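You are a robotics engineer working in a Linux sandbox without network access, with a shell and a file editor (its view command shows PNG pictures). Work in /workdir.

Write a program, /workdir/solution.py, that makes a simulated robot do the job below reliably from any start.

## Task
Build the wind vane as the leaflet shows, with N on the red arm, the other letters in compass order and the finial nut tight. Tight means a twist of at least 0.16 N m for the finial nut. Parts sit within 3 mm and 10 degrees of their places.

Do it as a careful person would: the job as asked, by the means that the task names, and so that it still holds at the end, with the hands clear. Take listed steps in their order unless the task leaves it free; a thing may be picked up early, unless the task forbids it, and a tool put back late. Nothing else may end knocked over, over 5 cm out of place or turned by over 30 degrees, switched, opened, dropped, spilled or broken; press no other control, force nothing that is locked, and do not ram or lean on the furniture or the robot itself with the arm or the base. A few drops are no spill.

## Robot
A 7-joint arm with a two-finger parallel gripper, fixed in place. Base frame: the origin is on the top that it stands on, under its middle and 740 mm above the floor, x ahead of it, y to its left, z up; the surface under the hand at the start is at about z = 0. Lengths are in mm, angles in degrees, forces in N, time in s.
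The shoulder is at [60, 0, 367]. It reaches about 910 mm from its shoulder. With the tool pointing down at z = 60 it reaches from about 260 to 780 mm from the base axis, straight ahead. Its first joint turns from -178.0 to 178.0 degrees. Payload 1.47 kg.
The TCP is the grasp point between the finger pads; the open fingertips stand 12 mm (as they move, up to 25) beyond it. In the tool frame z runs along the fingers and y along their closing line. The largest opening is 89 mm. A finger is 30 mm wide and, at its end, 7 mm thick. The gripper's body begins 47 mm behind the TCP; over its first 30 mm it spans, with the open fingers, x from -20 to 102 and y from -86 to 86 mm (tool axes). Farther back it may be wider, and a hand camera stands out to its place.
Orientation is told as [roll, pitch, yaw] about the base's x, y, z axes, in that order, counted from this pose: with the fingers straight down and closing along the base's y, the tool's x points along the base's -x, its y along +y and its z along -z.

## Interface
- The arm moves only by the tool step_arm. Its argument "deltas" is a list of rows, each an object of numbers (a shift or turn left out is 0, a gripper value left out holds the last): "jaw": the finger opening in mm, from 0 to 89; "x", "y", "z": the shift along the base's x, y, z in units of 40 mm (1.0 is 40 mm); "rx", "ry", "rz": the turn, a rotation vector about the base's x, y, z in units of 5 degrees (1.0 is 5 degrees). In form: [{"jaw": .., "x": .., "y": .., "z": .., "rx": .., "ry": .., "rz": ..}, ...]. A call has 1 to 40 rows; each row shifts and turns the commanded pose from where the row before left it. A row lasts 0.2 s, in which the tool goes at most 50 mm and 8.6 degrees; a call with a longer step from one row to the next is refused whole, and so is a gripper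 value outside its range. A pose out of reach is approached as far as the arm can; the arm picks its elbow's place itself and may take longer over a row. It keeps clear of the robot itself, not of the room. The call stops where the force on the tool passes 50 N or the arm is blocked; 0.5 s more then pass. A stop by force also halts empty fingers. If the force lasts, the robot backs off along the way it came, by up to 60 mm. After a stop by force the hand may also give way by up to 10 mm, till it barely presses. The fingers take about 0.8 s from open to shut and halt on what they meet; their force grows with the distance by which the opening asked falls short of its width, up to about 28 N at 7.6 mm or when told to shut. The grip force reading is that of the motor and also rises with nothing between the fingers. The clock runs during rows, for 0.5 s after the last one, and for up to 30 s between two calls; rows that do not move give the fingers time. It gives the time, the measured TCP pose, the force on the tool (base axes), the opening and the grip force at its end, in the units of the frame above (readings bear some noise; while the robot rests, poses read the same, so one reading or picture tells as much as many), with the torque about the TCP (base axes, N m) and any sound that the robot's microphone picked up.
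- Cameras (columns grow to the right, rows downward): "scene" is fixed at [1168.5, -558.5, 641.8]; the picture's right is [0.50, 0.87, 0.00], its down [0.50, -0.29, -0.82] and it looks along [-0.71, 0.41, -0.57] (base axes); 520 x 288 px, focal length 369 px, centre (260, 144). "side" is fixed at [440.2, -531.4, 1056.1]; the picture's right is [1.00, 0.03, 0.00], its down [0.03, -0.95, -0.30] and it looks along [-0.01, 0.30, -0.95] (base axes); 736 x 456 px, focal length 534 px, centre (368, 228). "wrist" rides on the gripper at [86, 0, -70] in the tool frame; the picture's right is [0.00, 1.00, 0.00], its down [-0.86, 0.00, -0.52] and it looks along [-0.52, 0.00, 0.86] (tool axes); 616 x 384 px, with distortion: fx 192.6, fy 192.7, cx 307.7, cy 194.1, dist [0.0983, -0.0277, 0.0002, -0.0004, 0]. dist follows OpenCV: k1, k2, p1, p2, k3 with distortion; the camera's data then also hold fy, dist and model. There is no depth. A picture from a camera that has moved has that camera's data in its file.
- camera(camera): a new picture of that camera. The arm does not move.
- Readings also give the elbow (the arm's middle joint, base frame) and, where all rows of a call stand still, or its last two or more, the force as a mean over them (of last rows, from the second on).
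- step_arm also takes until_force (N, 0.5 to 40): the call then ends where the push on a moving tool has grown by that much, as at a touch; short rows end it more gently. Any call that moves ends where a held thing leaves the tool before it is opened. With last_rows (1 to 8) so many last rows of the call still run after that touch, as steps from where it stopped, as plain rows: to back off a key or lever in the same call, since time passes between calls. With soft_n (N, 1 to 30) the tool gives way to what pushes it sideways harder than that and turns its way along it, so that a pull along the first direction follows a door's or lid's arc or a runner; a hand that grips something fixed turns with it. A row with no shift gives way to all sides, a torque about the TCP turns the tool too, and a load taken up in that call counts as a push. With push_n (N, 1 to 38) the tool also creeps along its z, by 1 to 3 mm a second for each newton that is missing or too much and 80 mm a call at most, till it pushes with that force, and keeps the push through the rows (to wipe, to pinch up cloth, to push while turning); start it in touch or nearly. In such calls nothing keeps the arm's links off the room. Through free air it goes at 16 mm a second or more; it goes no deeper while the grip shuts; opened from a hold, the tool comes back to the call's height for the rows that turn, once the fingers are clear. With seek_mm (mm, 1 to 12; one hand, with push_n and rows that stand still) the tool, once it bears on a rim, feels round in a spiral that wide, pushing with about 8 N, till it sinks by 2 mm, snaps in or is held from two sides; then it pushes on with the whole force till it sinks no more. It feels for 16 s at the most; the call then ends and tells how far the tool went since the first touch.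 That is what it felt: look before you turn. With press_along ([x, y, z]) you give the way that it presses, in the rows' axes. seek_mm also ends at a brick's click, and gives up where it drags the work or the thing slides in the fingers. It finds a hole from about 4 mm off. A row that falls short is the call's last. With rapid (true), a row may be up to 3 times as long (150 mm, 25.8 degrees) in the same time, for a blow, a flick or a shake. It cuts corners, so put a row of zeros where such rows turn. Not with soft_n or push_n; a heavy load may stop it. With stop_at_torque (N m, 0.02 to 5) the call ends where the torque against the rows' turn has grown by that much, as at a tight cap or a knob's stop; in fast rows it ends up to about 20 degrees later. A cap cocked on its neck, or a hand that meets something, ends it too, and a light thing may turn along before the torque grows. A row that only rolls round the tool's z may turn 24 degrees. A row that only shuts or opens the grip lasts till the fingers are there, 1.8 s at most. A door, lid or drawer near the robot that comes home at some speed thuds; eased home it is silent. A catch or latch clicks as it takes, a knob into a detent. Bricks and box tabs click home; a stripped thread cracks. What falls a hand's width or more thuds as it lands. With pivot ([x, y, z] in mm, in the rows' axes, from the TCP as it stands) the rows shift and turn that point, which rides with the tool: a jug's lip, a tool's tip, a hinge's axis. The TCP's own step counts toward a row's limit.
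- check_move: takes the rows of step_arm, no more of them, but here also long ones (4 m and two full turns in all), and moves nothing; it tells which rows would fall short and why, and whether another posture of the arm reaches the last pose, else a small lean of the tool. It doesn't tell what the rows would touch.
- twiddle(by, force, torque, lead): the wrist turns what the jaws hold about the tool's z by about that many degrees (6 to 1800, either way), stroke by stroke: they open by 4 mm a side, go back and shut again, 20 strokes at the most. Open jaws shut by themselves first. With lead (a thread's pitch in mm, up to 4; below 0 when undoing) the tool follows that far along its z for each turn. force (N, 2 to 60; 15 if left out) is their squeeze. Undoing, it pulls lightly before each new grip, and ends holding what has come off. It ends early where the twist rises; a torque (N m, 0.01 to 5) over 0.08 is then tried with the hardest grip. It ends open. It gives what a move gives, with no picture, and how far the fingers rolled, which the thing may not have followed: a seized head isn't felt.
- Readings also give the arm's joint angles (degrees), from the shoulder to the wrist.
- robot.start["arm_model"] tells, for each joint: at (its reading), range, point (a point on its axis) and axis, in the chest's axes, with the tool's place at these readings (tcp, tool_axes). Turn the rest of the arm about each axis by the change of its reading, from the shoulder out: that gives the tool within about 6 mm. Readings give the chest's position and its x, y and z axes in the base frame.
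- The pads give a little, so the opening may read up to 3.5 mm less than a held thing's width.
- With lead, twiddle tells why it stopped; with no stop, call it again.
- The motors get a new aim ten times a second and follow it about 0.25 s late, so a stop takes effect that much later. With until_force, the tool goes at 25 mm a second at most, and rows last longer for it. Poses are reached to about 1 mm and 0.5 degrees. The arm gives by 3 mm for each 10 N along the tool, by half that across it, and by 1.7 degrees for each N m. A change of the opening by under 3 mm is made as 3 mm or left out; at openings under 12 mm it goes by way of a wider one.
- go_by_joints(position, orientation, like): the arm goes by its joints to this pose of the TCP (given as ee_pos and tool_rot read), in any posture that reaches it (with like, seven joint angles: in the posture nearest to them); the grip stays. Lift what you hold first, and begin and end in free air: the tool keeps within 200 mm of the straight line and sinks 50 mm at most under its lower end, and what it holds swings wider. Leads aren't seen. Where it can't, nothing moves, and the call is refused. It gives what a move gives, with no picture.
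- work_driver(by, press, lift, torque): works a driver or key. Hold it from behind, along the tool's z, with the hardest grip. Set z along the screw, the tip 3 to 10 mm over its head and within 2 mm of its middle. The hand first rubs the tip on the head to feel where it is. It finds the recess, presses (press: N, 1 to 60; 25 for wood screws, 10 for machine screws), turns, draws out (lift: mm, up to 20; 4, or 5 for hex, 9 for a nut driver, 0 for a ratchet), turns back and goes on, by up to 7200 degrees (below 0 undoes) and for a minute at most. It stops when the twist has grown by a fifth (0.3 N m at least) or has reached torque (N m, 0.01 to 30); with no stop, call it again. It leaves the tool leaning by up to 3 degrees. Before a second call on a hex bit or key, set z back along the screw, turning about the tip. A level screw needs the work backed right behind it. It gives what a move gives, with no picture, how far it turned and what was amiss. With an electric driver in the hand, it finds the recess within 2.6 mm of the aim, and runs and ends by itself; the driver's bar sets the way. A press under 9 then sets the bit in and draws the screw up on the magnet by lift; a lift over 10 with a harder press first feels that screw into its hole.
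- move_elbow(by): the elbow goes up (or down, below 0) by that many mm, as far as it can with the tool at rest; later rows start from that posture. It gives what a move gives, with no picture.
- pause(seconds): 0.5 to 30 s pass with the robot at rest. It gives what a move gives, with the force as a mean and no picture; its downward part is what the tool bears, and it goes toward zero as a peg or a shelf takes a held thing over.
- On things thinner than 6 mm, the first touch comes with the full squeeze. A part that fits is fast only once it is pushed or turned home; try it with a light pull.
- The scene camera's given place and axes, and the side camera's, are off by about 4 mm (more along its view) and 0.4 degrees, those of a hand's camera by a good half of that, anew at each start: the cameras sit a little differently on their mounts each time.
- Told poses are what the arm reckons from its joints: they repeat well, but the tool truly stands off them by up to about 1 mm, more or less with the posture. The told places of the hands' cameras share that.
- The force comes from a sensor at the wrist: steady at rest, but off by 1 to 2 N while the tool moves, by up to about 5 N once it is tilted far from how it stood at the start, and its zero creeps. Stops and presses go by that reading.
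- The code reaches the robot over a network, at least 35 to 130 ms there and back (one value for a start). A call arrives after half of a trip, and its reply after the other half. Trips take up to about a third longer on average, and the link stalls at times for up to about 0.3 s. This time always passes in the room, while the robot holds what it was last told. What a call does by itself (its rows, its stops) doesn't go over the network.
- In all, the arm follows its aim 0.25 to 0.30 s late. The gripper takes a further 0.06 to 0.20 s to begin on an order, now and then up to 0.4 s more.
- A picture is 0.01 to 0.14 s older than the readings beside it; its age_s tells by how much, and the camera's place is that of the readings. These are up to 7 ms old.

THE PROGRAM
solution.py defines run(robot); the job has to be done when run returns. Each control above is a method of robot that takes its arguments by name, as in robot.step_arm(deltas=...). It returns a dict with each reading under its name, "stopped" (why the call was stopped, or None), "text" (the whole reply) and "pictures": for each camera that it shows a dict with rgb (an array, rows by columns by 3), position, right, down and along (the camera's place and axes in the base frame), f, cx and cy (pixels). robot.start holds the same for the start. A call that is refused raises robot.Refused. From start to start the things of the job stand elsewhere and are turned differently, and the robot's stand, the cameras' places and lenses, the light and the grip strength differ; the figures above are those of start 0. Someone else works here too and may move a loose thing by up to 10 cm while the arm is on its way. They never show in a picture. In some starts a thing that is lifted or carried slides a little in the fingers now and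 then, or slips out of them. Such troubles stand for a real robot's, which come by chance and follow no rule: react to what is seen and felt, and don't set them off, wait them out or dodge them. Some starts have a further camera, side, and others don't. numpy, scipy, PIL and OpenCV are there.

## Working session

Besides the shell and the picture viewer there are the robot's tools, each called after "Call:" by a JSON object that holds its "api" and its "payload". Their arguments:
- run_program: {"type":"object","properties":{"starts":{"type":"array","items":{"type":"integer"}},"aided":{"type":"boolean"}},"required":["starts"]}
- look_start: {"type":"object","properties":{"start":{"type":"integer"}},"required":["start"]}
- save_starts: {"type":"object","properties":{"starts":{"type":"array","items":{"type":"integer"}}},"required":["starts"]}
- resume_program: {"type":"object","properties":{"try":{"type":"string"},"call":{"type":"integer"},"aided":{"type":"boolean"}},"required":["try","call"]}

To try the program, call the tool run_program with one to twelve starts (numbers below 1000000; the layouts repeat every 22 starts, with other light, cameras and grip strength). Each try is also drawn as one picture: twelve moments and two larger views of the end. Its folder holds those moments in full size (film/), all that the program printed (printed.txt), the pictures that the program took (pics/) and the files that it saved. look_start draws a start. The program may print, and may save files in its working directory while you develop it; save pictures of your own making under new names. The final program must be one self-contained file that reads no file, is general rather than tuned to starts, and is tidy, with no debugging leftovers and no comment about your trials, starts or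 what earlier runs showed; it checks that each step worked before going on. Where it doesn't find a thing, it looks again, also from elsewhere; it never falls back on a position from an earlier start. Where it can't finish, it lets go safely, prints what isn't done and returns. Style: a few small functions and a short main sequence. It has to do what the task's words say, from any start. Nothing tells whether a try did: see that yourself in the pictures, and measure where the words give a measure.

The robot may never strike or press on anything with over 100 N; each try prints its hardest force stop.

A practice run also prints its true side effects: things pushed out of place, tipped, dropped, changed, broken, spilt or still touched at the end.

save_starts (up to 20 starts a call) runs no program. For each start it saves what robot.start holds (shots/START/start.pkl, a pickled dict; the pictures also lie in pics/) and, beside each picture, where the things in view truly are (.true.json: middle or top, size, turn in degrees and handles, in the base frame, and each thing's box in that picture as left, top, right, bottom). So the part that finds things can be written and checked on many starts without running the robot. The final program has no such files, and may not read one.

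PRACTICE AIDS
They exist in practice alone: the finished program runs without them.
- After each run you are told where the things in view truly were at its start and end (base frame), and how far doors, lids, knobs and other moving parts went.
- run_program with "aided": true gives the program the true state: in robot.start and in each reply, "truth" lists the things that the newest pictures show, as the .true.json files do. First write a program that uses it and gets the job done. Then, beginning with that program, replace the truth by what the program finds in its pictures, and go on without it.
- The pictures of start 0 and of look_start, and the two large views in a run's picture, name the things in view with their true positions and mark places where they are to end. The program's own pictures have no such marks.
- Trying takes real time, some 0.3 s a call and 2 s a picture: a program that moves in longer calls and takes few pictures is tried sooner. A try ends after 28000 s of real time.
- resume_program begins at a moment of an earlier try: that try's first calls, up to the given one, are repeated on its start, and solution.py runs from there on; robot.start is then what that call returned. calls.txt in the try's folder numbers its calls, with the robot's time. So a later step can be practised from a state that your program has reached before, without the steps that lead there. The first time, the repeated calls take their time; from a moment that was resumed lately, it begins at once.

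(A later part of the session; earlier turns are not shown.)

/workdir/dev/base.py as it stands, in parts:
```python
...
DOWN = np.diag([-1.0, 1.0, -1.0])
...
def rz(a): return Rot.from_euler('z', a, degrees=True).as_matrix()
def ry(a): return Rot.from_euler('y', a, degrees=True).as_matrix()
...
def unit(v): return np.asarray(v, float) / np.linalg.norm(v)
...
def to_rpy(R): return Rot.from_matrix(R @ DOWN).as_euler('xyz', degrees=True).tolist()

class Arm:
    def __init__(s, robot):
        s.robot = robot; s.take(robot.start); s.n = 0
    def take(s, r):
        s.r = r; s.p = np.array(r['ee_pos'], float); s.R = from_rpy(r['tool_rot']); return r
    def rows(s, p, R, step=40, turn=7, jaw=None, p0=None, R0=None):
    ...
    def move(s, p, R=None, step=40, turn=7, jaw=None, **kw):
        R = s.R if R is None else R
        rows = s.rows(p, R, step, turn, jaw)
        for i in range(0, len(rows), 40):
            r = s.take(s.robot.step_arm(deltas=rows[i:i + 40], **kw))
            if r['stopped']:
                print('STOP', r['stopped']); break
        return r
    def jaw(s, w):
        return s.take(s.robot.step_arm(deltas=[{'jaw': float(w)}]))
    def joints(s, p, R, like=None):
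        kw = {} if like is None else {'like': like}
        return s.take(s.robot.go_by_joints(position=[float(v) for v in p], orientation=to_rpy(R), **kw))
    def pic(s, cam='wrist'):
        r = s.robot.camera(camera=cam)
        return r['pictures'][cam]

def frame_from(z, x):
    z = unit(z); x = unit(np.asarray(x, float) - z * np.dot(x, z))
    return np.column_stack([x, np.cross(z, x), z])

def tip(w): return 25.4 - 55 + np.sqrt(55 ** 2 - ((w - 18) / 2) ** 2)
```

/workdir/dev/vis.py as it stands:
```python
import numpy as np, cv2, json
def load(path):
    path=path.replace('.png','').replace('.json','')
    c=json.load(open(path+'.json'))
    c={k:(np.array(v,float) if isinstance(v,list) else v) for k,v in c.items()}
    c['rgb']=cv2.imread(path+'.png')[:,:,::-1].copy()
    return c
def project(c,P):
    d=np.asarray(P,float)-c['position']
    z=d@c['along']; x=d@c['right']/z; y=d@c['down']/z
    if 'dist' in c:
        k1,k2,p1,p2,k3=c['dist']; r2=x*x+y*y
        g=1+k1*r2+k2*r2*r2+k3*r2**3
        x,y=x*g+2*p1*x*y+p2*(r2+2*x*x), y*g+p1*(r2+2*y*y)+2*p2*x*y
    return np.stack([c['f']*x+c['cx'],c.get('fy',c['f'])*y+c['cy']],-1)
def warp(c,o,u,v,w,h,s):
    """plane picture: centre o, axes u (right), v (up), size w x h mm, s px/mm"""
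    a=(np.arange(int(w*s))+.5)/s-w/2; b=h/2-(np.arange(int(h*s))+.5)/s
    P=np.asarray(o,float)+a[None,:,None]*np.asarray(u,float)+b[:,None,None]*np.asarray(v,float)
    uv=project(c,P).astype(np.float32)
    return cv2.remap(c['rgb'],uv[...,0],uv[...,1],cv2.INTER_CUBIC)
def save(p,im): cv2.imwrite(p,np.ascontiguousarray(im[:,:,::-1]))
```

View /workdir/dev/m.png

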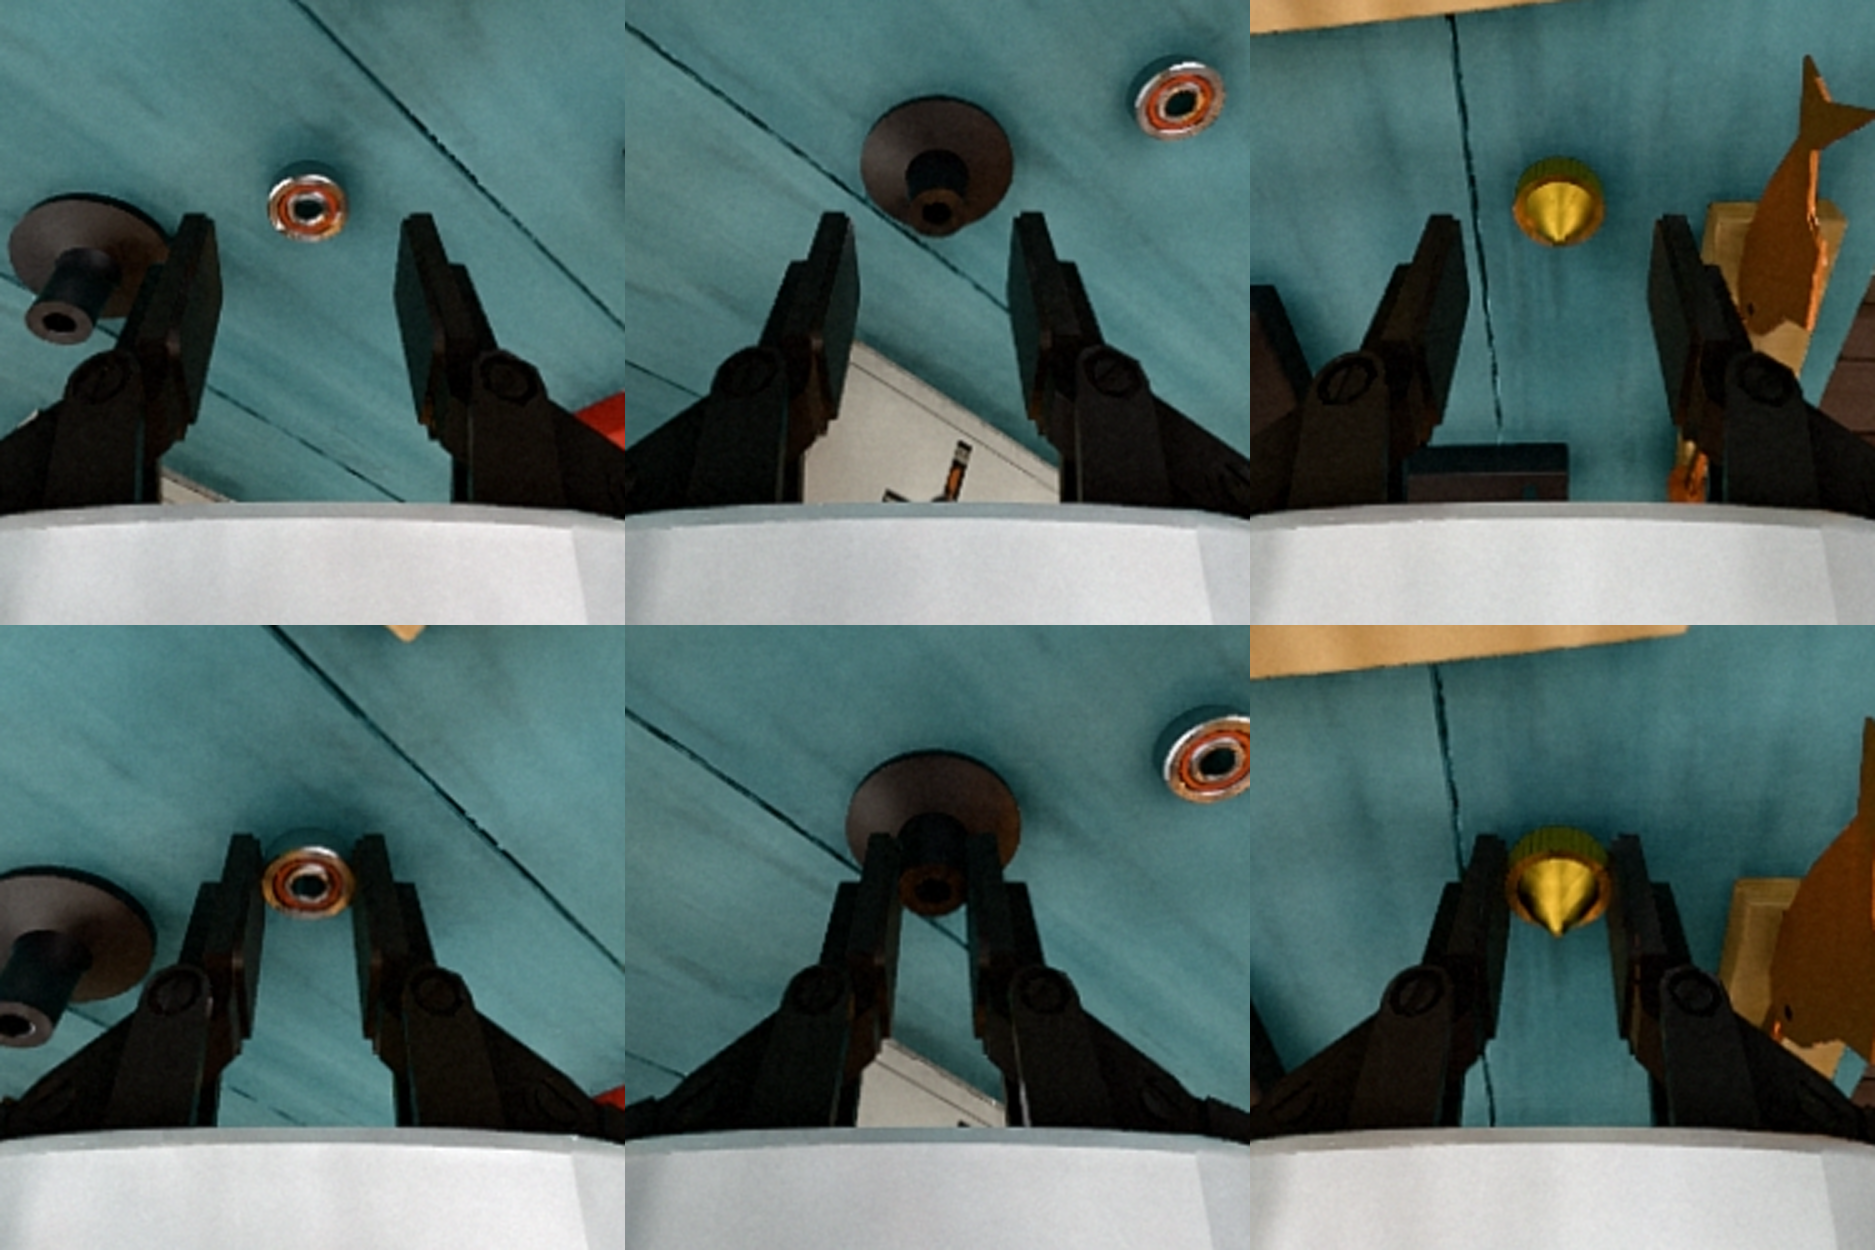

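View /workdir/dev/m2.png

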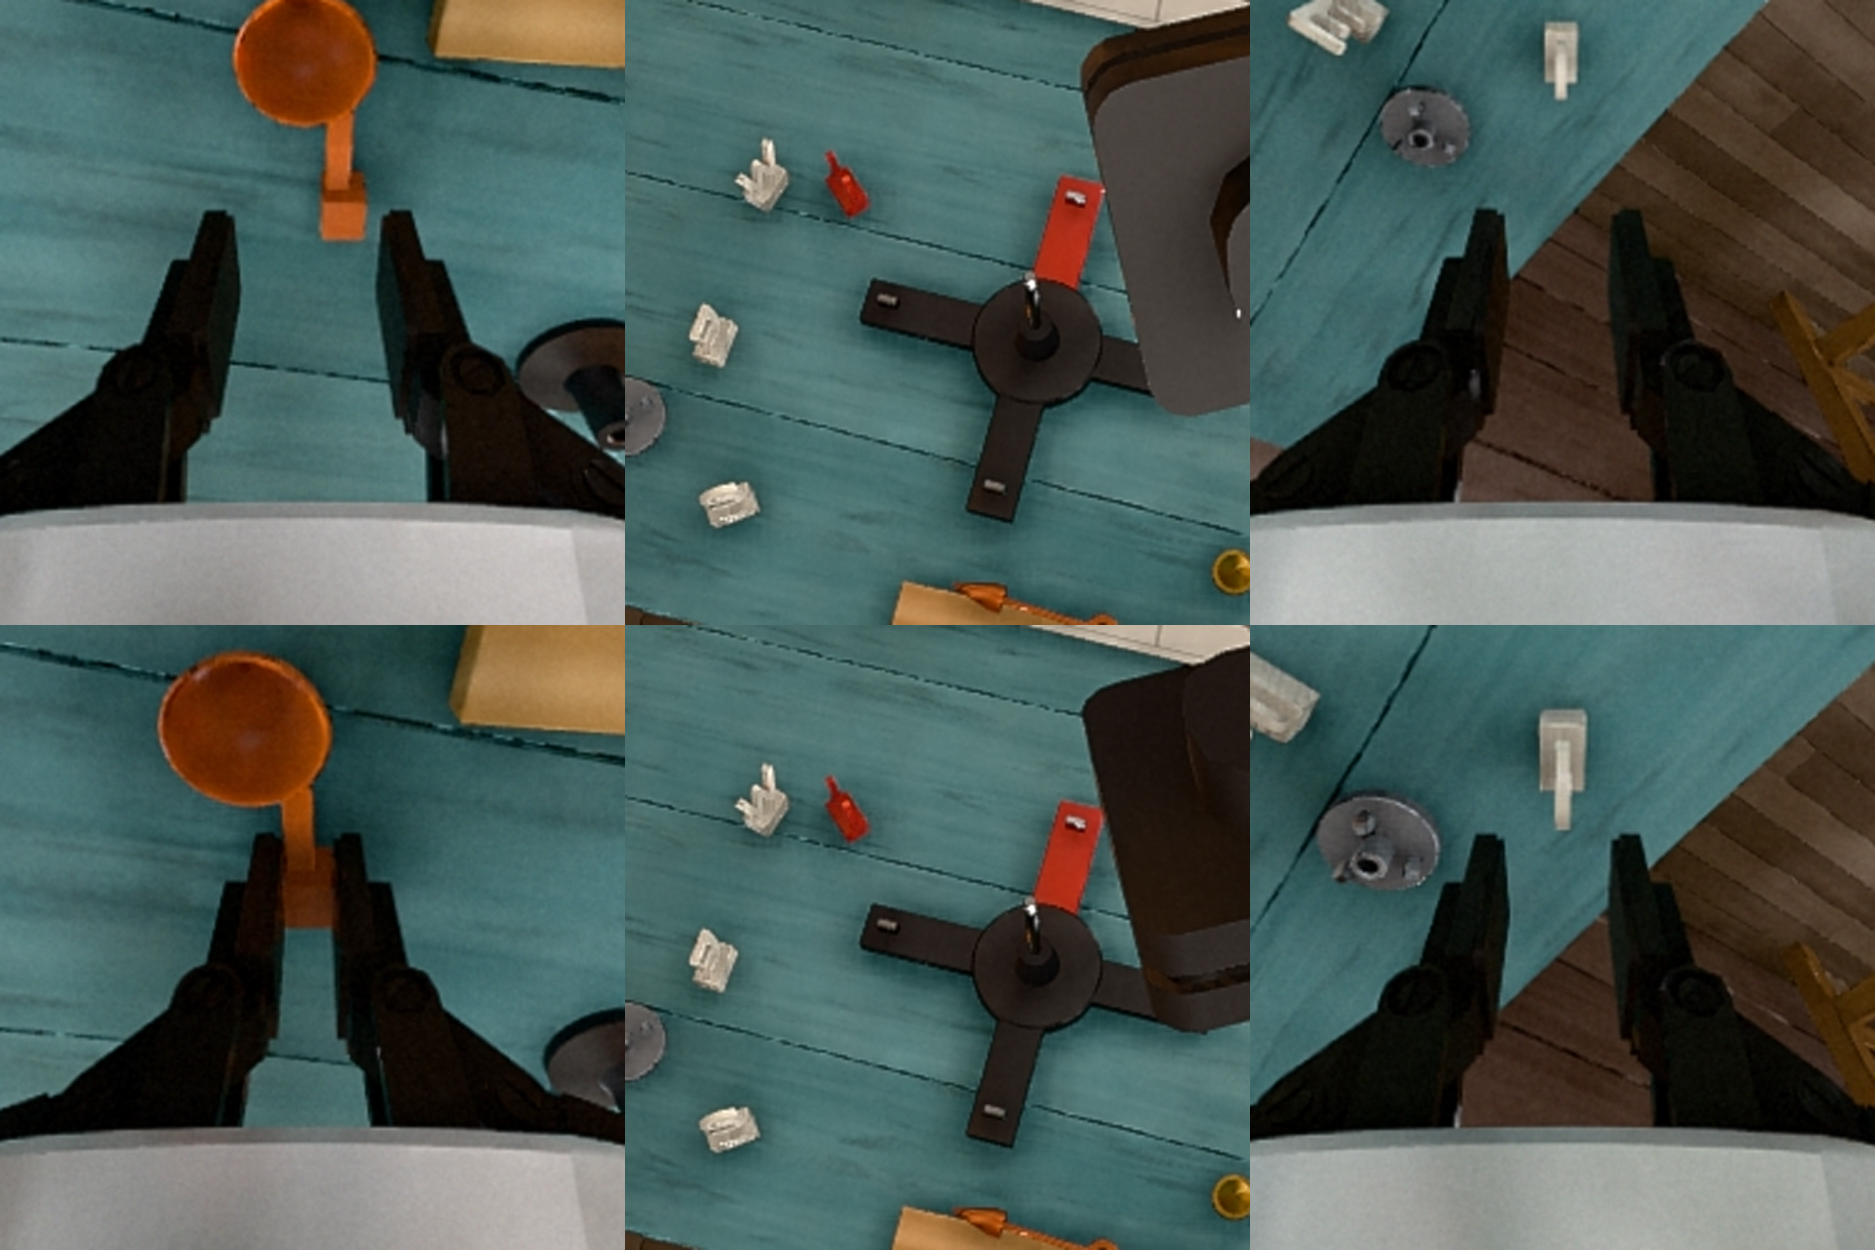

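```bash
cd /workdir
python3 -c "
import pickle,numpy as np
from scipy.spatial.transform import Rotation as Rot
np.set_printoptions(precision=2,suppress=True)
for s in [0,1,4]:
    st=pickle.load(open(f'shots/{s}/start.pkl','rb')); m=st['arm_model']
    P=np.array(m['point']+[m['tcp']]); A=np.array(m['axis']); T=np.array(m['tool_axes'])
    for i in range(6,-1,-1):
        R=Rot.from_rotvec(-A[i]/np.linalg.norm(A[i])*np.radians(m['at'][i])).as_matrix()
        P[i+1:]=(P[i+1:]-P[i])@R.T+P[i]; A[i+1:]=A[i+1:]@R.T; T=T@R.T
    print(np.c_[P[:7],A],P[7],T, m['range'])
"
```

```text
[[ 60.     0.     0.     0.     0.     1.  ]
 [ 60.     0.     0.    -0.     1.     0.  ]
 [ 59.96  -0.01 293.     0.    -0.     1.  ]
 [112.49  -0.   293.01  -0.     1.     0.  ]
 [ 35.    -0.04 635.47   0.    -0.     1.  ]
 [ 35.    -0.04 635.47  -0.     1.     0.  ]
 [-40.95  -0.04 732.49   0.    -0.     1.  ]] [-40.85  -0.04 882.29] [[-1. -0.  0.]
 [ 0. -1. -0.]
 [ 0. -0.  1.]] [[-175.0, 175.0], [-116.0, 118.0], [-175.0, 175.0], [-3.0, 181.0], [-175.0, 175.0], [-95.0, 178.0], [-175.0, 175.0]]
[[ 60.     0.     0.     0.     0.     1.  ]
 [ 60.     0.     0.     0.     1.     0.  ]
 [ 59.95  -0.02 293.01  -0.     0.     1.  ]
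 [112.49   0.05 293.06   0.     1.    -0.  ]
 [ 35.01   0.03 635.56   0.     0.     1.  ]
 [ 35.01   0.03 635.56   0.     1.    -0.  ]
 [-41.03   0.01 732.57   0.    -0.     1.  ]] [-41.    -0.01 882.37] [[-1.  0.  0.]
 [-0. -1. -0.]
 [ 0. -0.  1.]] [[-175.0, 175.0], [-116.0, 118.0], [-175.0, 175.0], [-3.0, 181.0], [-175.0, 175.0], [-95.0, 178.0], [-175.0, 175.0]]
[[ 60.     0.     0.     0.     0.     1.  ]
 [ 60.     0.     0.    -0.     1.     0.  ]
 [ 59.96   0.02 293.02  -0.    -0.     1.  ]
 [112.53   0.1  293.04  -0.     1.    -0.  ]
 [ 35.     0.03 635.51  -0.     0.     1.  ]
 [ 35.     0.03 635.51   0.     1.    -0.  ]
 [-41.05   0.02 732.48  -0.     0.     1.  ]] [-41.12   0.07 882.28] [[-1.  0. -0.]
 [-0. -1.  0.]
 [-0.  0.  1.]] [[-175.0, 175.0], [-116.0, 118.0], [-175.0, 175.0], [-3.0, 181.0], [-175.0, 175.0], [-95.0, 178.0], [-175.0, 175.0]]
```

```bash
cd /workdir; cat > dev/kin.py <<'EOF'
SHOULDER = np.array([60.0, 0.0, 367.0])
UPPER, FORE, HAND = np.array([52.5, 0, 293.0]), np.array([-77.5, 0, 342.5]), np.array([-76.0, 0, 246.8])
Q_MIN = np.array([-175, -116, -175, -3, -175, -95, -175.0])
Q_MAX = np.array([175, 118, 175, 181, 175, 178, 175.0])
FLIP = np.diag([-1.0, -1.0, 1.0])

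def spin(axis, deg):
    a = np.radians(deg); c, s = np.cos(a), np.sin(a)
    i, j = (axis + 1) % 3, (axis + 2) % 3
    R = np.zeros(np.shape(a) + (3, 3))
    R[..., axis, axis] = 1
    R[..., i, i] = R[..., j, j] = c
    R[..., j, i], R[..., i, j] = s, -s
    return R

def links(q):
    q = np.asarray(q, float); Rs = []; R = np.eye(3)
    for i in range(7):
        R = R @ spin(1 if i % 2 else 2, q[..., i]); Rs.append(R)
    elbow = SHOULDER + Rs[2] @ UPPER
    wrist = elbow + Rs[3] @ FORE
    return Rs, elbow, wrist, wrist + Rs[5] @ HAND

def fk(q):
    Rs, _, _, p = links(q)
    return p, Rs[6] @ FLIP

def postures(p, R, step=3.0):
    q7 = np.arange(Q_MIN[6], Q_MAX[6], step)
    R6 = R @ FLIP @ spin(2, -q7)
    v = p - R6 @ HAND - SHOULDER
    d = np.linalg.norm(v, axis=1); u = v / d[:, None]
    le, lf = np.linalg.norm(UPPER), np.linalg.norm(FORE)
    cb = (d * d - le * le - lf * lf) / (2 * le * lf)
    q4 = np.degrees(np.arccos(np.clip(cb, -1, 1)) + np.arctan2(UPPER[0], UPPER[2]) - np.arctan2(FORE[0], FORE[2]))
    v4 = (spin(1, -q4) @ UPPER + FORE); v4 /= np.linalg.norm(v4, axis=1)[:, None]
    sg, cg = v4[:, :1], v4[:, 2:]
    y6 = R6[:, :, 1]; uy = (u * y6).sum(1)[:, None]
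    m1 = y6 - u * uy; n1 = np.linalg.norm(m1, axis=1)[:, None] + 1e-9; m1 = m1 / n1
    c = -cg / sg * uy / n1
    ok = (abs(cb) <= 1) & (abs(c[:, 0]) <= 1)
    out = []
    for sign in (1, -1):
        z4 = cg * u + sg * (c * m1 + sign * np.sqrt(np.clip(1 - c * c, 0, 1)) * np.cross(u, m1))
        x4 = (u - cg * z4) / sg
        R4 = np.stack([x4, np.cross(z4, x4), z4], -1)
        R3 = R4 @ spin(1, -q4); W = R4.transpose(0, 2, 1) @ R6
        q5, q6 = np.arctan2(-W[:, 0, 1], W[:, 1, 1]), np.arctan2(-W[:, 2, 0], W[:, 2, 2])
        for k in (1, -1):
            q123 = [np.arctan2(k * R3[:, 1, 2], k * R3[:, 0, 2]), k * np.arccos(np.clip(R3[:, 2, 2], -1, 1)), np.arctan2(k * R3[:, 2, 1], -k * R3[:, 2, 0])]
            out.append(np.column_stack([*np.degrees(q123), q4, np.degrees(q5), np.degrees(q6), q7])[ok])
    q = np.concatenate(out)
    return q[((q > Q_MIN) & (q < Q_MAX)).all(1)]
EOF
python3 -c "
import sys,pickle,time; sys.path.insert(0,'dev')
from base import *
from vis import *
exec(open('dev/kin.py').read())
np.set_printoptions(precision=2,suppress=True)
for s in range(0,24,3):
    st=pickle.load(open(f'shots/{s}/start.pkl','rb')); p,R=fk(st['joint angles']); print(p-st['ee_pos'],np.array(to_rpy(R))-st['tool_rot'])
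t=time.time(); Q=postures(np.array([500,100,50.]),DOWN); print(len(Q),time.time()-t); p,R=fk(Q); print(abs(p-[500,100,50]).max(),abs(R-DOWN).max())
ims=[]
for s in [1,19,8]:
    c=load(f'shots/{s}/pics/000_side'); im=warp(c,[0,0,100],[1,0,0],[0,1,0],600,600,1).copy()
    for k in range(-250,300,50):
        cv2.line(im,(k+300,0),(k+300,600),(0,255,0),1); cv2.line(im,(0,k+300),(600,k+300),(0,255,0),1); cv2.putText(im,str(k),(k+300,12),0,.4,(255,255,0))
    ims.append(im)
save('dev/m.png',np.hstack(ims))
"
```

```text
[-0.26 -0.47 -0.38] [ 0.06  0.07 -0.06]
[-0.03  0.23 -0.31] [ 0.1   0.02 -0.03]
[-0.4  -0.66  0.82] [-0.09 -0.04  0.04]
[-0.22 -0.25  0.24] [-0.07 -0.04 -0.14]
[-0.03 -0.06 -0.33] [ 0.03 -0.04 -0.07]
[ 0.15 -0.04  0.13] [ 0.01  0.04 -0.08]
[-0.09 -0.32  0.11] [0.01 0.01 0.03]
[ 0.24 -0.05  0.09] [ 0.01 -0.03  0.06]
129 0.0008935928344726562
8.789825187704992e-07 2.249362231051166e-09
```

View /workdir/dev/m.png

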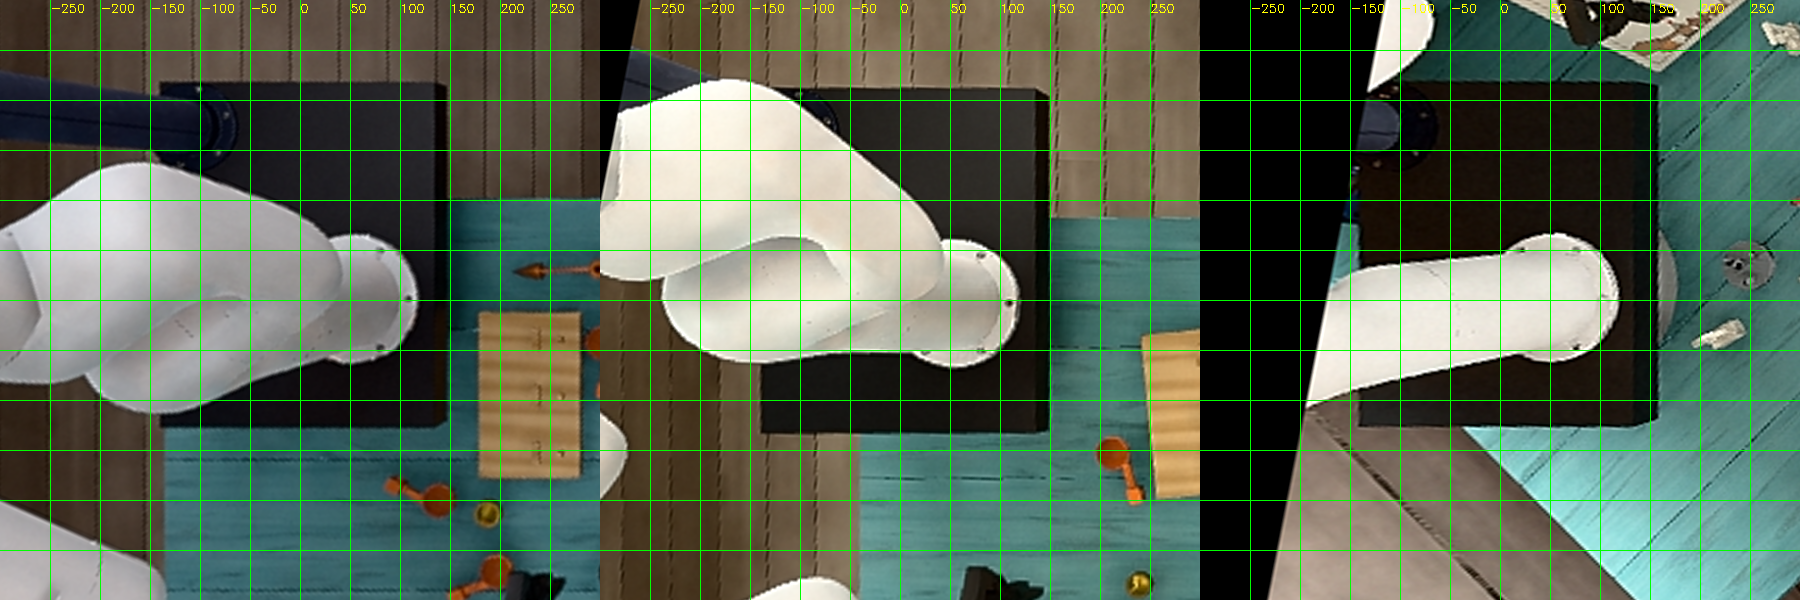

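```bash
cd /workdir
cat > dev/e1.py <<'EOF'
def show(a, robot, name, log, dist=120, ahead=25):
    s = robot.start['pictures']['side']
    P = s['position'] + dist * s['along']
    rad = unit([P[0] - 60, P[1], 0])
    z = unit(rad - s['along'] * np.dot(rad, s['along']))
    a.move([a.p[0], a.p[1], 300], step=25)
    a.move([430, 100, 400], rz(20) @ DOWN)
    R = frame_from(z, s['along'])
    a.move(P - z * ahead + 100 * s['along'], R)
    print(a.r['joint angles'], a.r.get("joints allow a turn about the tool's z of"))
    q7 = a.r['joint angles'][6]
    sg = -1 if q7 > 0 else 1
    for ang in [0, 45, 90, 135, 180]:
        a.move(P - z * ahead, R @ rz(sg * ang)); a.move(P - z * ahead, R @ rz(sg * ang))
        log.append((name, 'side', a.p.copy(), a.R.copy(), a.pic('side')))
    log.append((name, 'wrist', a.p.copy(), a.R.copy(), a.pic('wrist')))
    a.move(P - z * ahead + 40 * s['along'], R @ rz(sg * 90))
    R2 = Rot.from_rotvec(np.cross(z, -s['along']) * np.radians(80)).as_matrix() @ R @ rz(sg * 90)
    a.move(P + s['along'] * ahead, R2); a.move(P + s['along'] * ahead, R2)
    log.append((name, 'under', a.p.copy(), a.R.copy(), a.pic('side')))
    a.move(P - z * ahead + 40 * s['along'], R @ rz(sg * 90))
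    a.move(P - z * ahead + 100 * s['along'], R)
    a.move([430, 100, 400], rz(20) @ DOWN)

def run(robot):
    a = Arm(robot); log = []
    a.joints([430, 100, 400], rz(20) @ DOWN, like=[0, 0, 0, 120, 0, 60, -160])
    sc = np.array([152, -312, 0]) + rz(19) @ [22, 2, 0]
    jobs = [('scoop', sc[:2], 19, 8, 34, 0), ('bearing', [683, -153], 0, 6, 26, 0), ('cover', [305, -311], 0, 23, 20, 0), ('nut', [159, -244], 0, 9, 28, 0),
            ('hub', [814, -30], 0, 1, 54, 20),
            ('S', [627, -71], 129 - 180, 47, 6, 0), ('W', [681, 4], -71+180, 47, 6, 0),('N', [690, -62], -101+180, 47, 6, 0),('E', [568, -313], -72+180, 47, 6, 0), ('vane', [308, 24], 3, 16, 20, 0)]
    for name, xy, yaw, z, w, tilt in jobs:
        R = rz(yaw) @ ry(-tilt) @ DOWN
        if name == 'hub': z = 6
        G = np.array([*xy, z]) - R[:, 2] * (tip(w) - (5 if name == 'hub' else 0)) + [0, 0, 5 if name == 'hub' else 0]
        a.move([G[0] - 50 * (tilt > 0), G[1], 300], R)
        a.jaw(w + 22)
        a.move(G - R[:, 2] * 40, R); log.append((name, 'over', a.p.copy(), a.R.copy(), a.pic()))
        a.move(G, R, step=10, until_force=5)
        r = a.jaw(0); print(name, r['gripper_width'], r['gripper_force'], r['ee_pos'], r['wrist_force'])
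        p0 = a.p.copy()
        a.move(p0 + [0, 0, 40], R, step=15)
        if tilt: a.move(p0 + [-100, 0, 140], R, step=15)
        show(a, robot, name, log, 115 if name != 'vane' else 200)
        a.move([G[0] - 50 * (tilt > 0), G[1], 300], R)
        a.move(p0 + [0, 0, 10], R); a.move(p0 + [0, 0, -2], R, step=3, until_force=3)
        a.jaw(w + 22); a.move([G[0] - 50 * (tilt > 0), G[1], 300], R)
        pickle.dump(log, open('log.pkl', 'wb'))
    pickle.dump(a.trace, open('trace.pkl', 'wb'))
EOF
python3 - <<'EOF'
s=open('/workdir/dev/base.py').read()
s=s.replace("s.robot = robot; s.take","s.robot = robot; s.trace = []; s.take").replace("s.r = r; s.p","s.trace.append((r['ee_pos'], r['tool_rot'], r['joint angles'])); s.r = r; s.p")
open('/workdir/dev/base.py','w').write(s)
EOF
cat dev/base.py dev/e1.py > solution.py
```

```text
(no output)
```

Call:
{"api": "run_program", "payload": {"starts": [23], "aided": true}}

```text
start 23: the program ran to its end; ended at 575 s after 384 calls; force stops 0; side effects: none; picture: runs/007_start23/film.png
truly, at the start (base frame, mm): north letter middle [690.0, -62.0, 27.0], turned -101.0 degrees; east letter middle [568.0, -313.0, 27.0], turned -72.0 degrees; south letter middle [627.0, -71.0, 27.0], turned 129.0 degrees; west letter middle [681.0, 4.0, 27.0], turned -71.0 degrees; ball bearing middle [683.0, -153.0, 5.0], turned -101.0 degrees; cup hub middle [814.0, -30.0, 11.0], turned -111.0 degrees; wind scoop middle [91.0, -219.0, 9.0], turned -30.0 degrees; wind scoop middle [282.0, -76.0, 9.0], turned 78.0 degrees; wind scoop middle [152.0, -312.0, 9.0], turned 19.0 degrees; hub cover middle [305.0, -311.0, 15.0], turned -92.0 degrees; fish vane middle [294.0, 24.0, 25.0], turned -177.0 degrees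; finial nut middle [159.0, -244.0, 14.0], turned -176.0 degrees; cup board middle [205.0, -115.0, 10.0], turned -180.0 degrees; compass cross middle [450.0, -135.0, 73.0], turned -180.0 degrees; leaflet middle [478.0, -471.0, 133.0], turned -175.0 degrees
truly, at the end (base frame, mm): north letter middle [690.0, -62.0, 27.0], turned -101.0 degrees; east letter middle [568.0, -313.0, 27.0], turned -72.0 degrees; south letter middle [629.0, -71.0, 27.0], turned 129.0 degrees; west letter middle [681.0, 4.0, 27.0], turned -71.0 degrees; ball bearing middle [683.0, -151.0, 5.0], turned -103.0 degrees; cup hub middle [814.0, -28.0, 11.0], turned -109.0 degrees; wind scoop middle [91.0, -219.0, 9.0], turned -30.0 degrees; wind scoop middle [282.0, -76.0, 9.0], turned 78.0 degrees; wind scoop middle [152.0, -312.0, 9.0], turned 19.0 degrees; hub cover middle [305.0, -311.0, 15.0], turned -92.0 degrees; fish vane middle [295.0, 24.0, 26.0], turned -177.0 degrees; finial nut middle [159.0, -244.0, 14.0], turned -176.0 degrees; vane rest middle [460.0, 33.0, 12.0], turned -177.0 degrees; cup board middle [205.0, -115.0, 10.0], turned -180.0 degrees; compass cross middle [450.0, -135.0, 73.0], turned -180.0 degrees
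scoop 0.0 22.1 [222.9, -224.0, 317.6] [0.0, -0.1, -0.1]
[119.3, -60.7, -21.4, 105.3, -88.7, 77.0, -153.1] [330.0, -20.0]
bearing 25.2 27.6 [682.2, -153.0, 30.5] [0.0, -0.2, 0.2]
[124.5, -62.3, -20.4, 105.5, -92.8, 81.7, -153.0] [330.0, -20.0]
STOP stopped in row 5: the force on the tool changed by as much as was asked; the commanded pose now lies on the row's line, as far along as the tool got
cover 0.0 20.4 [306.0, -307.5, 210.1] [0.4, -0.3, -0.6]
[113.7, -59.1, -22.1, 105.7, -84.6, 72.0, -153.0] [330.0, -20.0]
nut 0.0 22.5 [161.2, -242.8, 283.9] [0.5, -0.2, -0.2]
[105.2, -56.0, -22.9, 105.9, -78.2, 64.7, -154.3] [360.0, -20.0]
hub 52.8 27.6 [807.2, -29.4, 27.1] [1.2, -0.1, 2.1]
[121.8, -61.3, -21.1, 104.7, -89.8, 78.9, -153.5] [320.0, -20.0]
STOP stopped in row 4: the force on the tool changed by as much as was asked; the commanded pose now lies on the row's line, as far along as the tool got
S 5.1 26.8 [627.1, -70.4, 72.5] [-0.1, -0.1, -0.2]
[128.3, -63.8, -19.6, 105.3, -94.9, 84.8, -153.3] [330.0, -20.0]
STOP stopped in row 5: the force on the tool changed by as much as was asked; the commanded pose now lies on the row's line, as far along as the tool got
W 0.0 22.7 [653.9, -32.7, 300.0] [0.0, 0.0, -0.3]
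[132.3, -64.7, -18.9, 105.0, -97.6, 88.3, -154.1] [340.0, -20.0]
N 0.0 22.4 [523.9, 35.8, 310.7] [0.3, -0.2, -0.4]
[144.8, -68.6, -15.7, 105.5, -107.3, 99.1, -156.3] [340.0, -20.0]
E 0.0 22.6 [542.7, 20.3, 334.5] [0.2, -0.1, -0.2]
[142.2, -68.2, -16.5, 105.9, -105.7, 96.9, -155.0] [340.0, -20.0]
vane 3.9 26.8 [308.0, 24.4, 41.4] [0.5, -0.5, -0.4]
[115.3, -74.5, -20.8, 124.5, -94.2, 78.7, -147.6] [320.0, -20.0]
STOP stopped in row 5: the force on the tool changed by as much as was asked; the commanded pose now lies on the row's line, as far along as the tool got
```

```bash
cd /workdir; cat > dev/sheet.py <<'EOF'
import sys,pickle; sys.path.insert(0,'/workdir/dev')
from vis import *
def grid(im,w,h,s,step=10):
    im=im.copy()
    for k in range(-200,201,step):
        x=int(round((k+w/2)*s)); y=int(round((h/2-k)*s))
        for yy in range(-200,201,step):
            cv2.circle(im,(x,int(round((h/2-yy)*s))),1,(255,0,255) if k==0 or yy==0 else (0,255,0),-1)
        cv2.putText(im,str(k),(x-8,10),0,.35,(255,255,0)); cv2.putText(im,str(k),(0,y+3),0,.35,(255,255,0))
    return im
def tile(e,off,w,h,s,gamma=0.7):
    n,k,p,R,c=e
    o=p+R[:,2]*off; d=o-c['position']; d/=np.linalg.norm(d)
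    v=-R[:,2] if k!='under' else R[:,0]
    v=v-d*np.dot(v,d); v/=np.linalg.norm(v); u=np.cross(d,v)
    im=warp(c,o,u,v,w,h,s)
    return grid((255*(im/255.)**gamma).astype(np.uint8),w,h,s)
EOF
python3 -c "
import sys; sys.path.insert(0,'dev')
from sheet import *
log=pickle.load(open('runs/007_start23/log.pkl','rb'))
rows=[]
for name,off in [('bearing',25),('hub',20),('S',45)]:
    es=[e for e in log if e[0]==name and e[1] in('side','under')]
    rows.append(np.hstack([tile(es[i],off,80,80,6) for i in (0,2,4,5)]))
save('dev/m.png',np.vstack(rows))
es=[e for e in log if e[0]=='vane' and e[1] in('side','under')]
save('dev/m2.png',np.vstack([tile(es[2],25,280,90,5),tile(es[0],25,280,70,5),np.rot90(tile(es[5],25,90,280,5))]))
"
```

```text
(no output)
```

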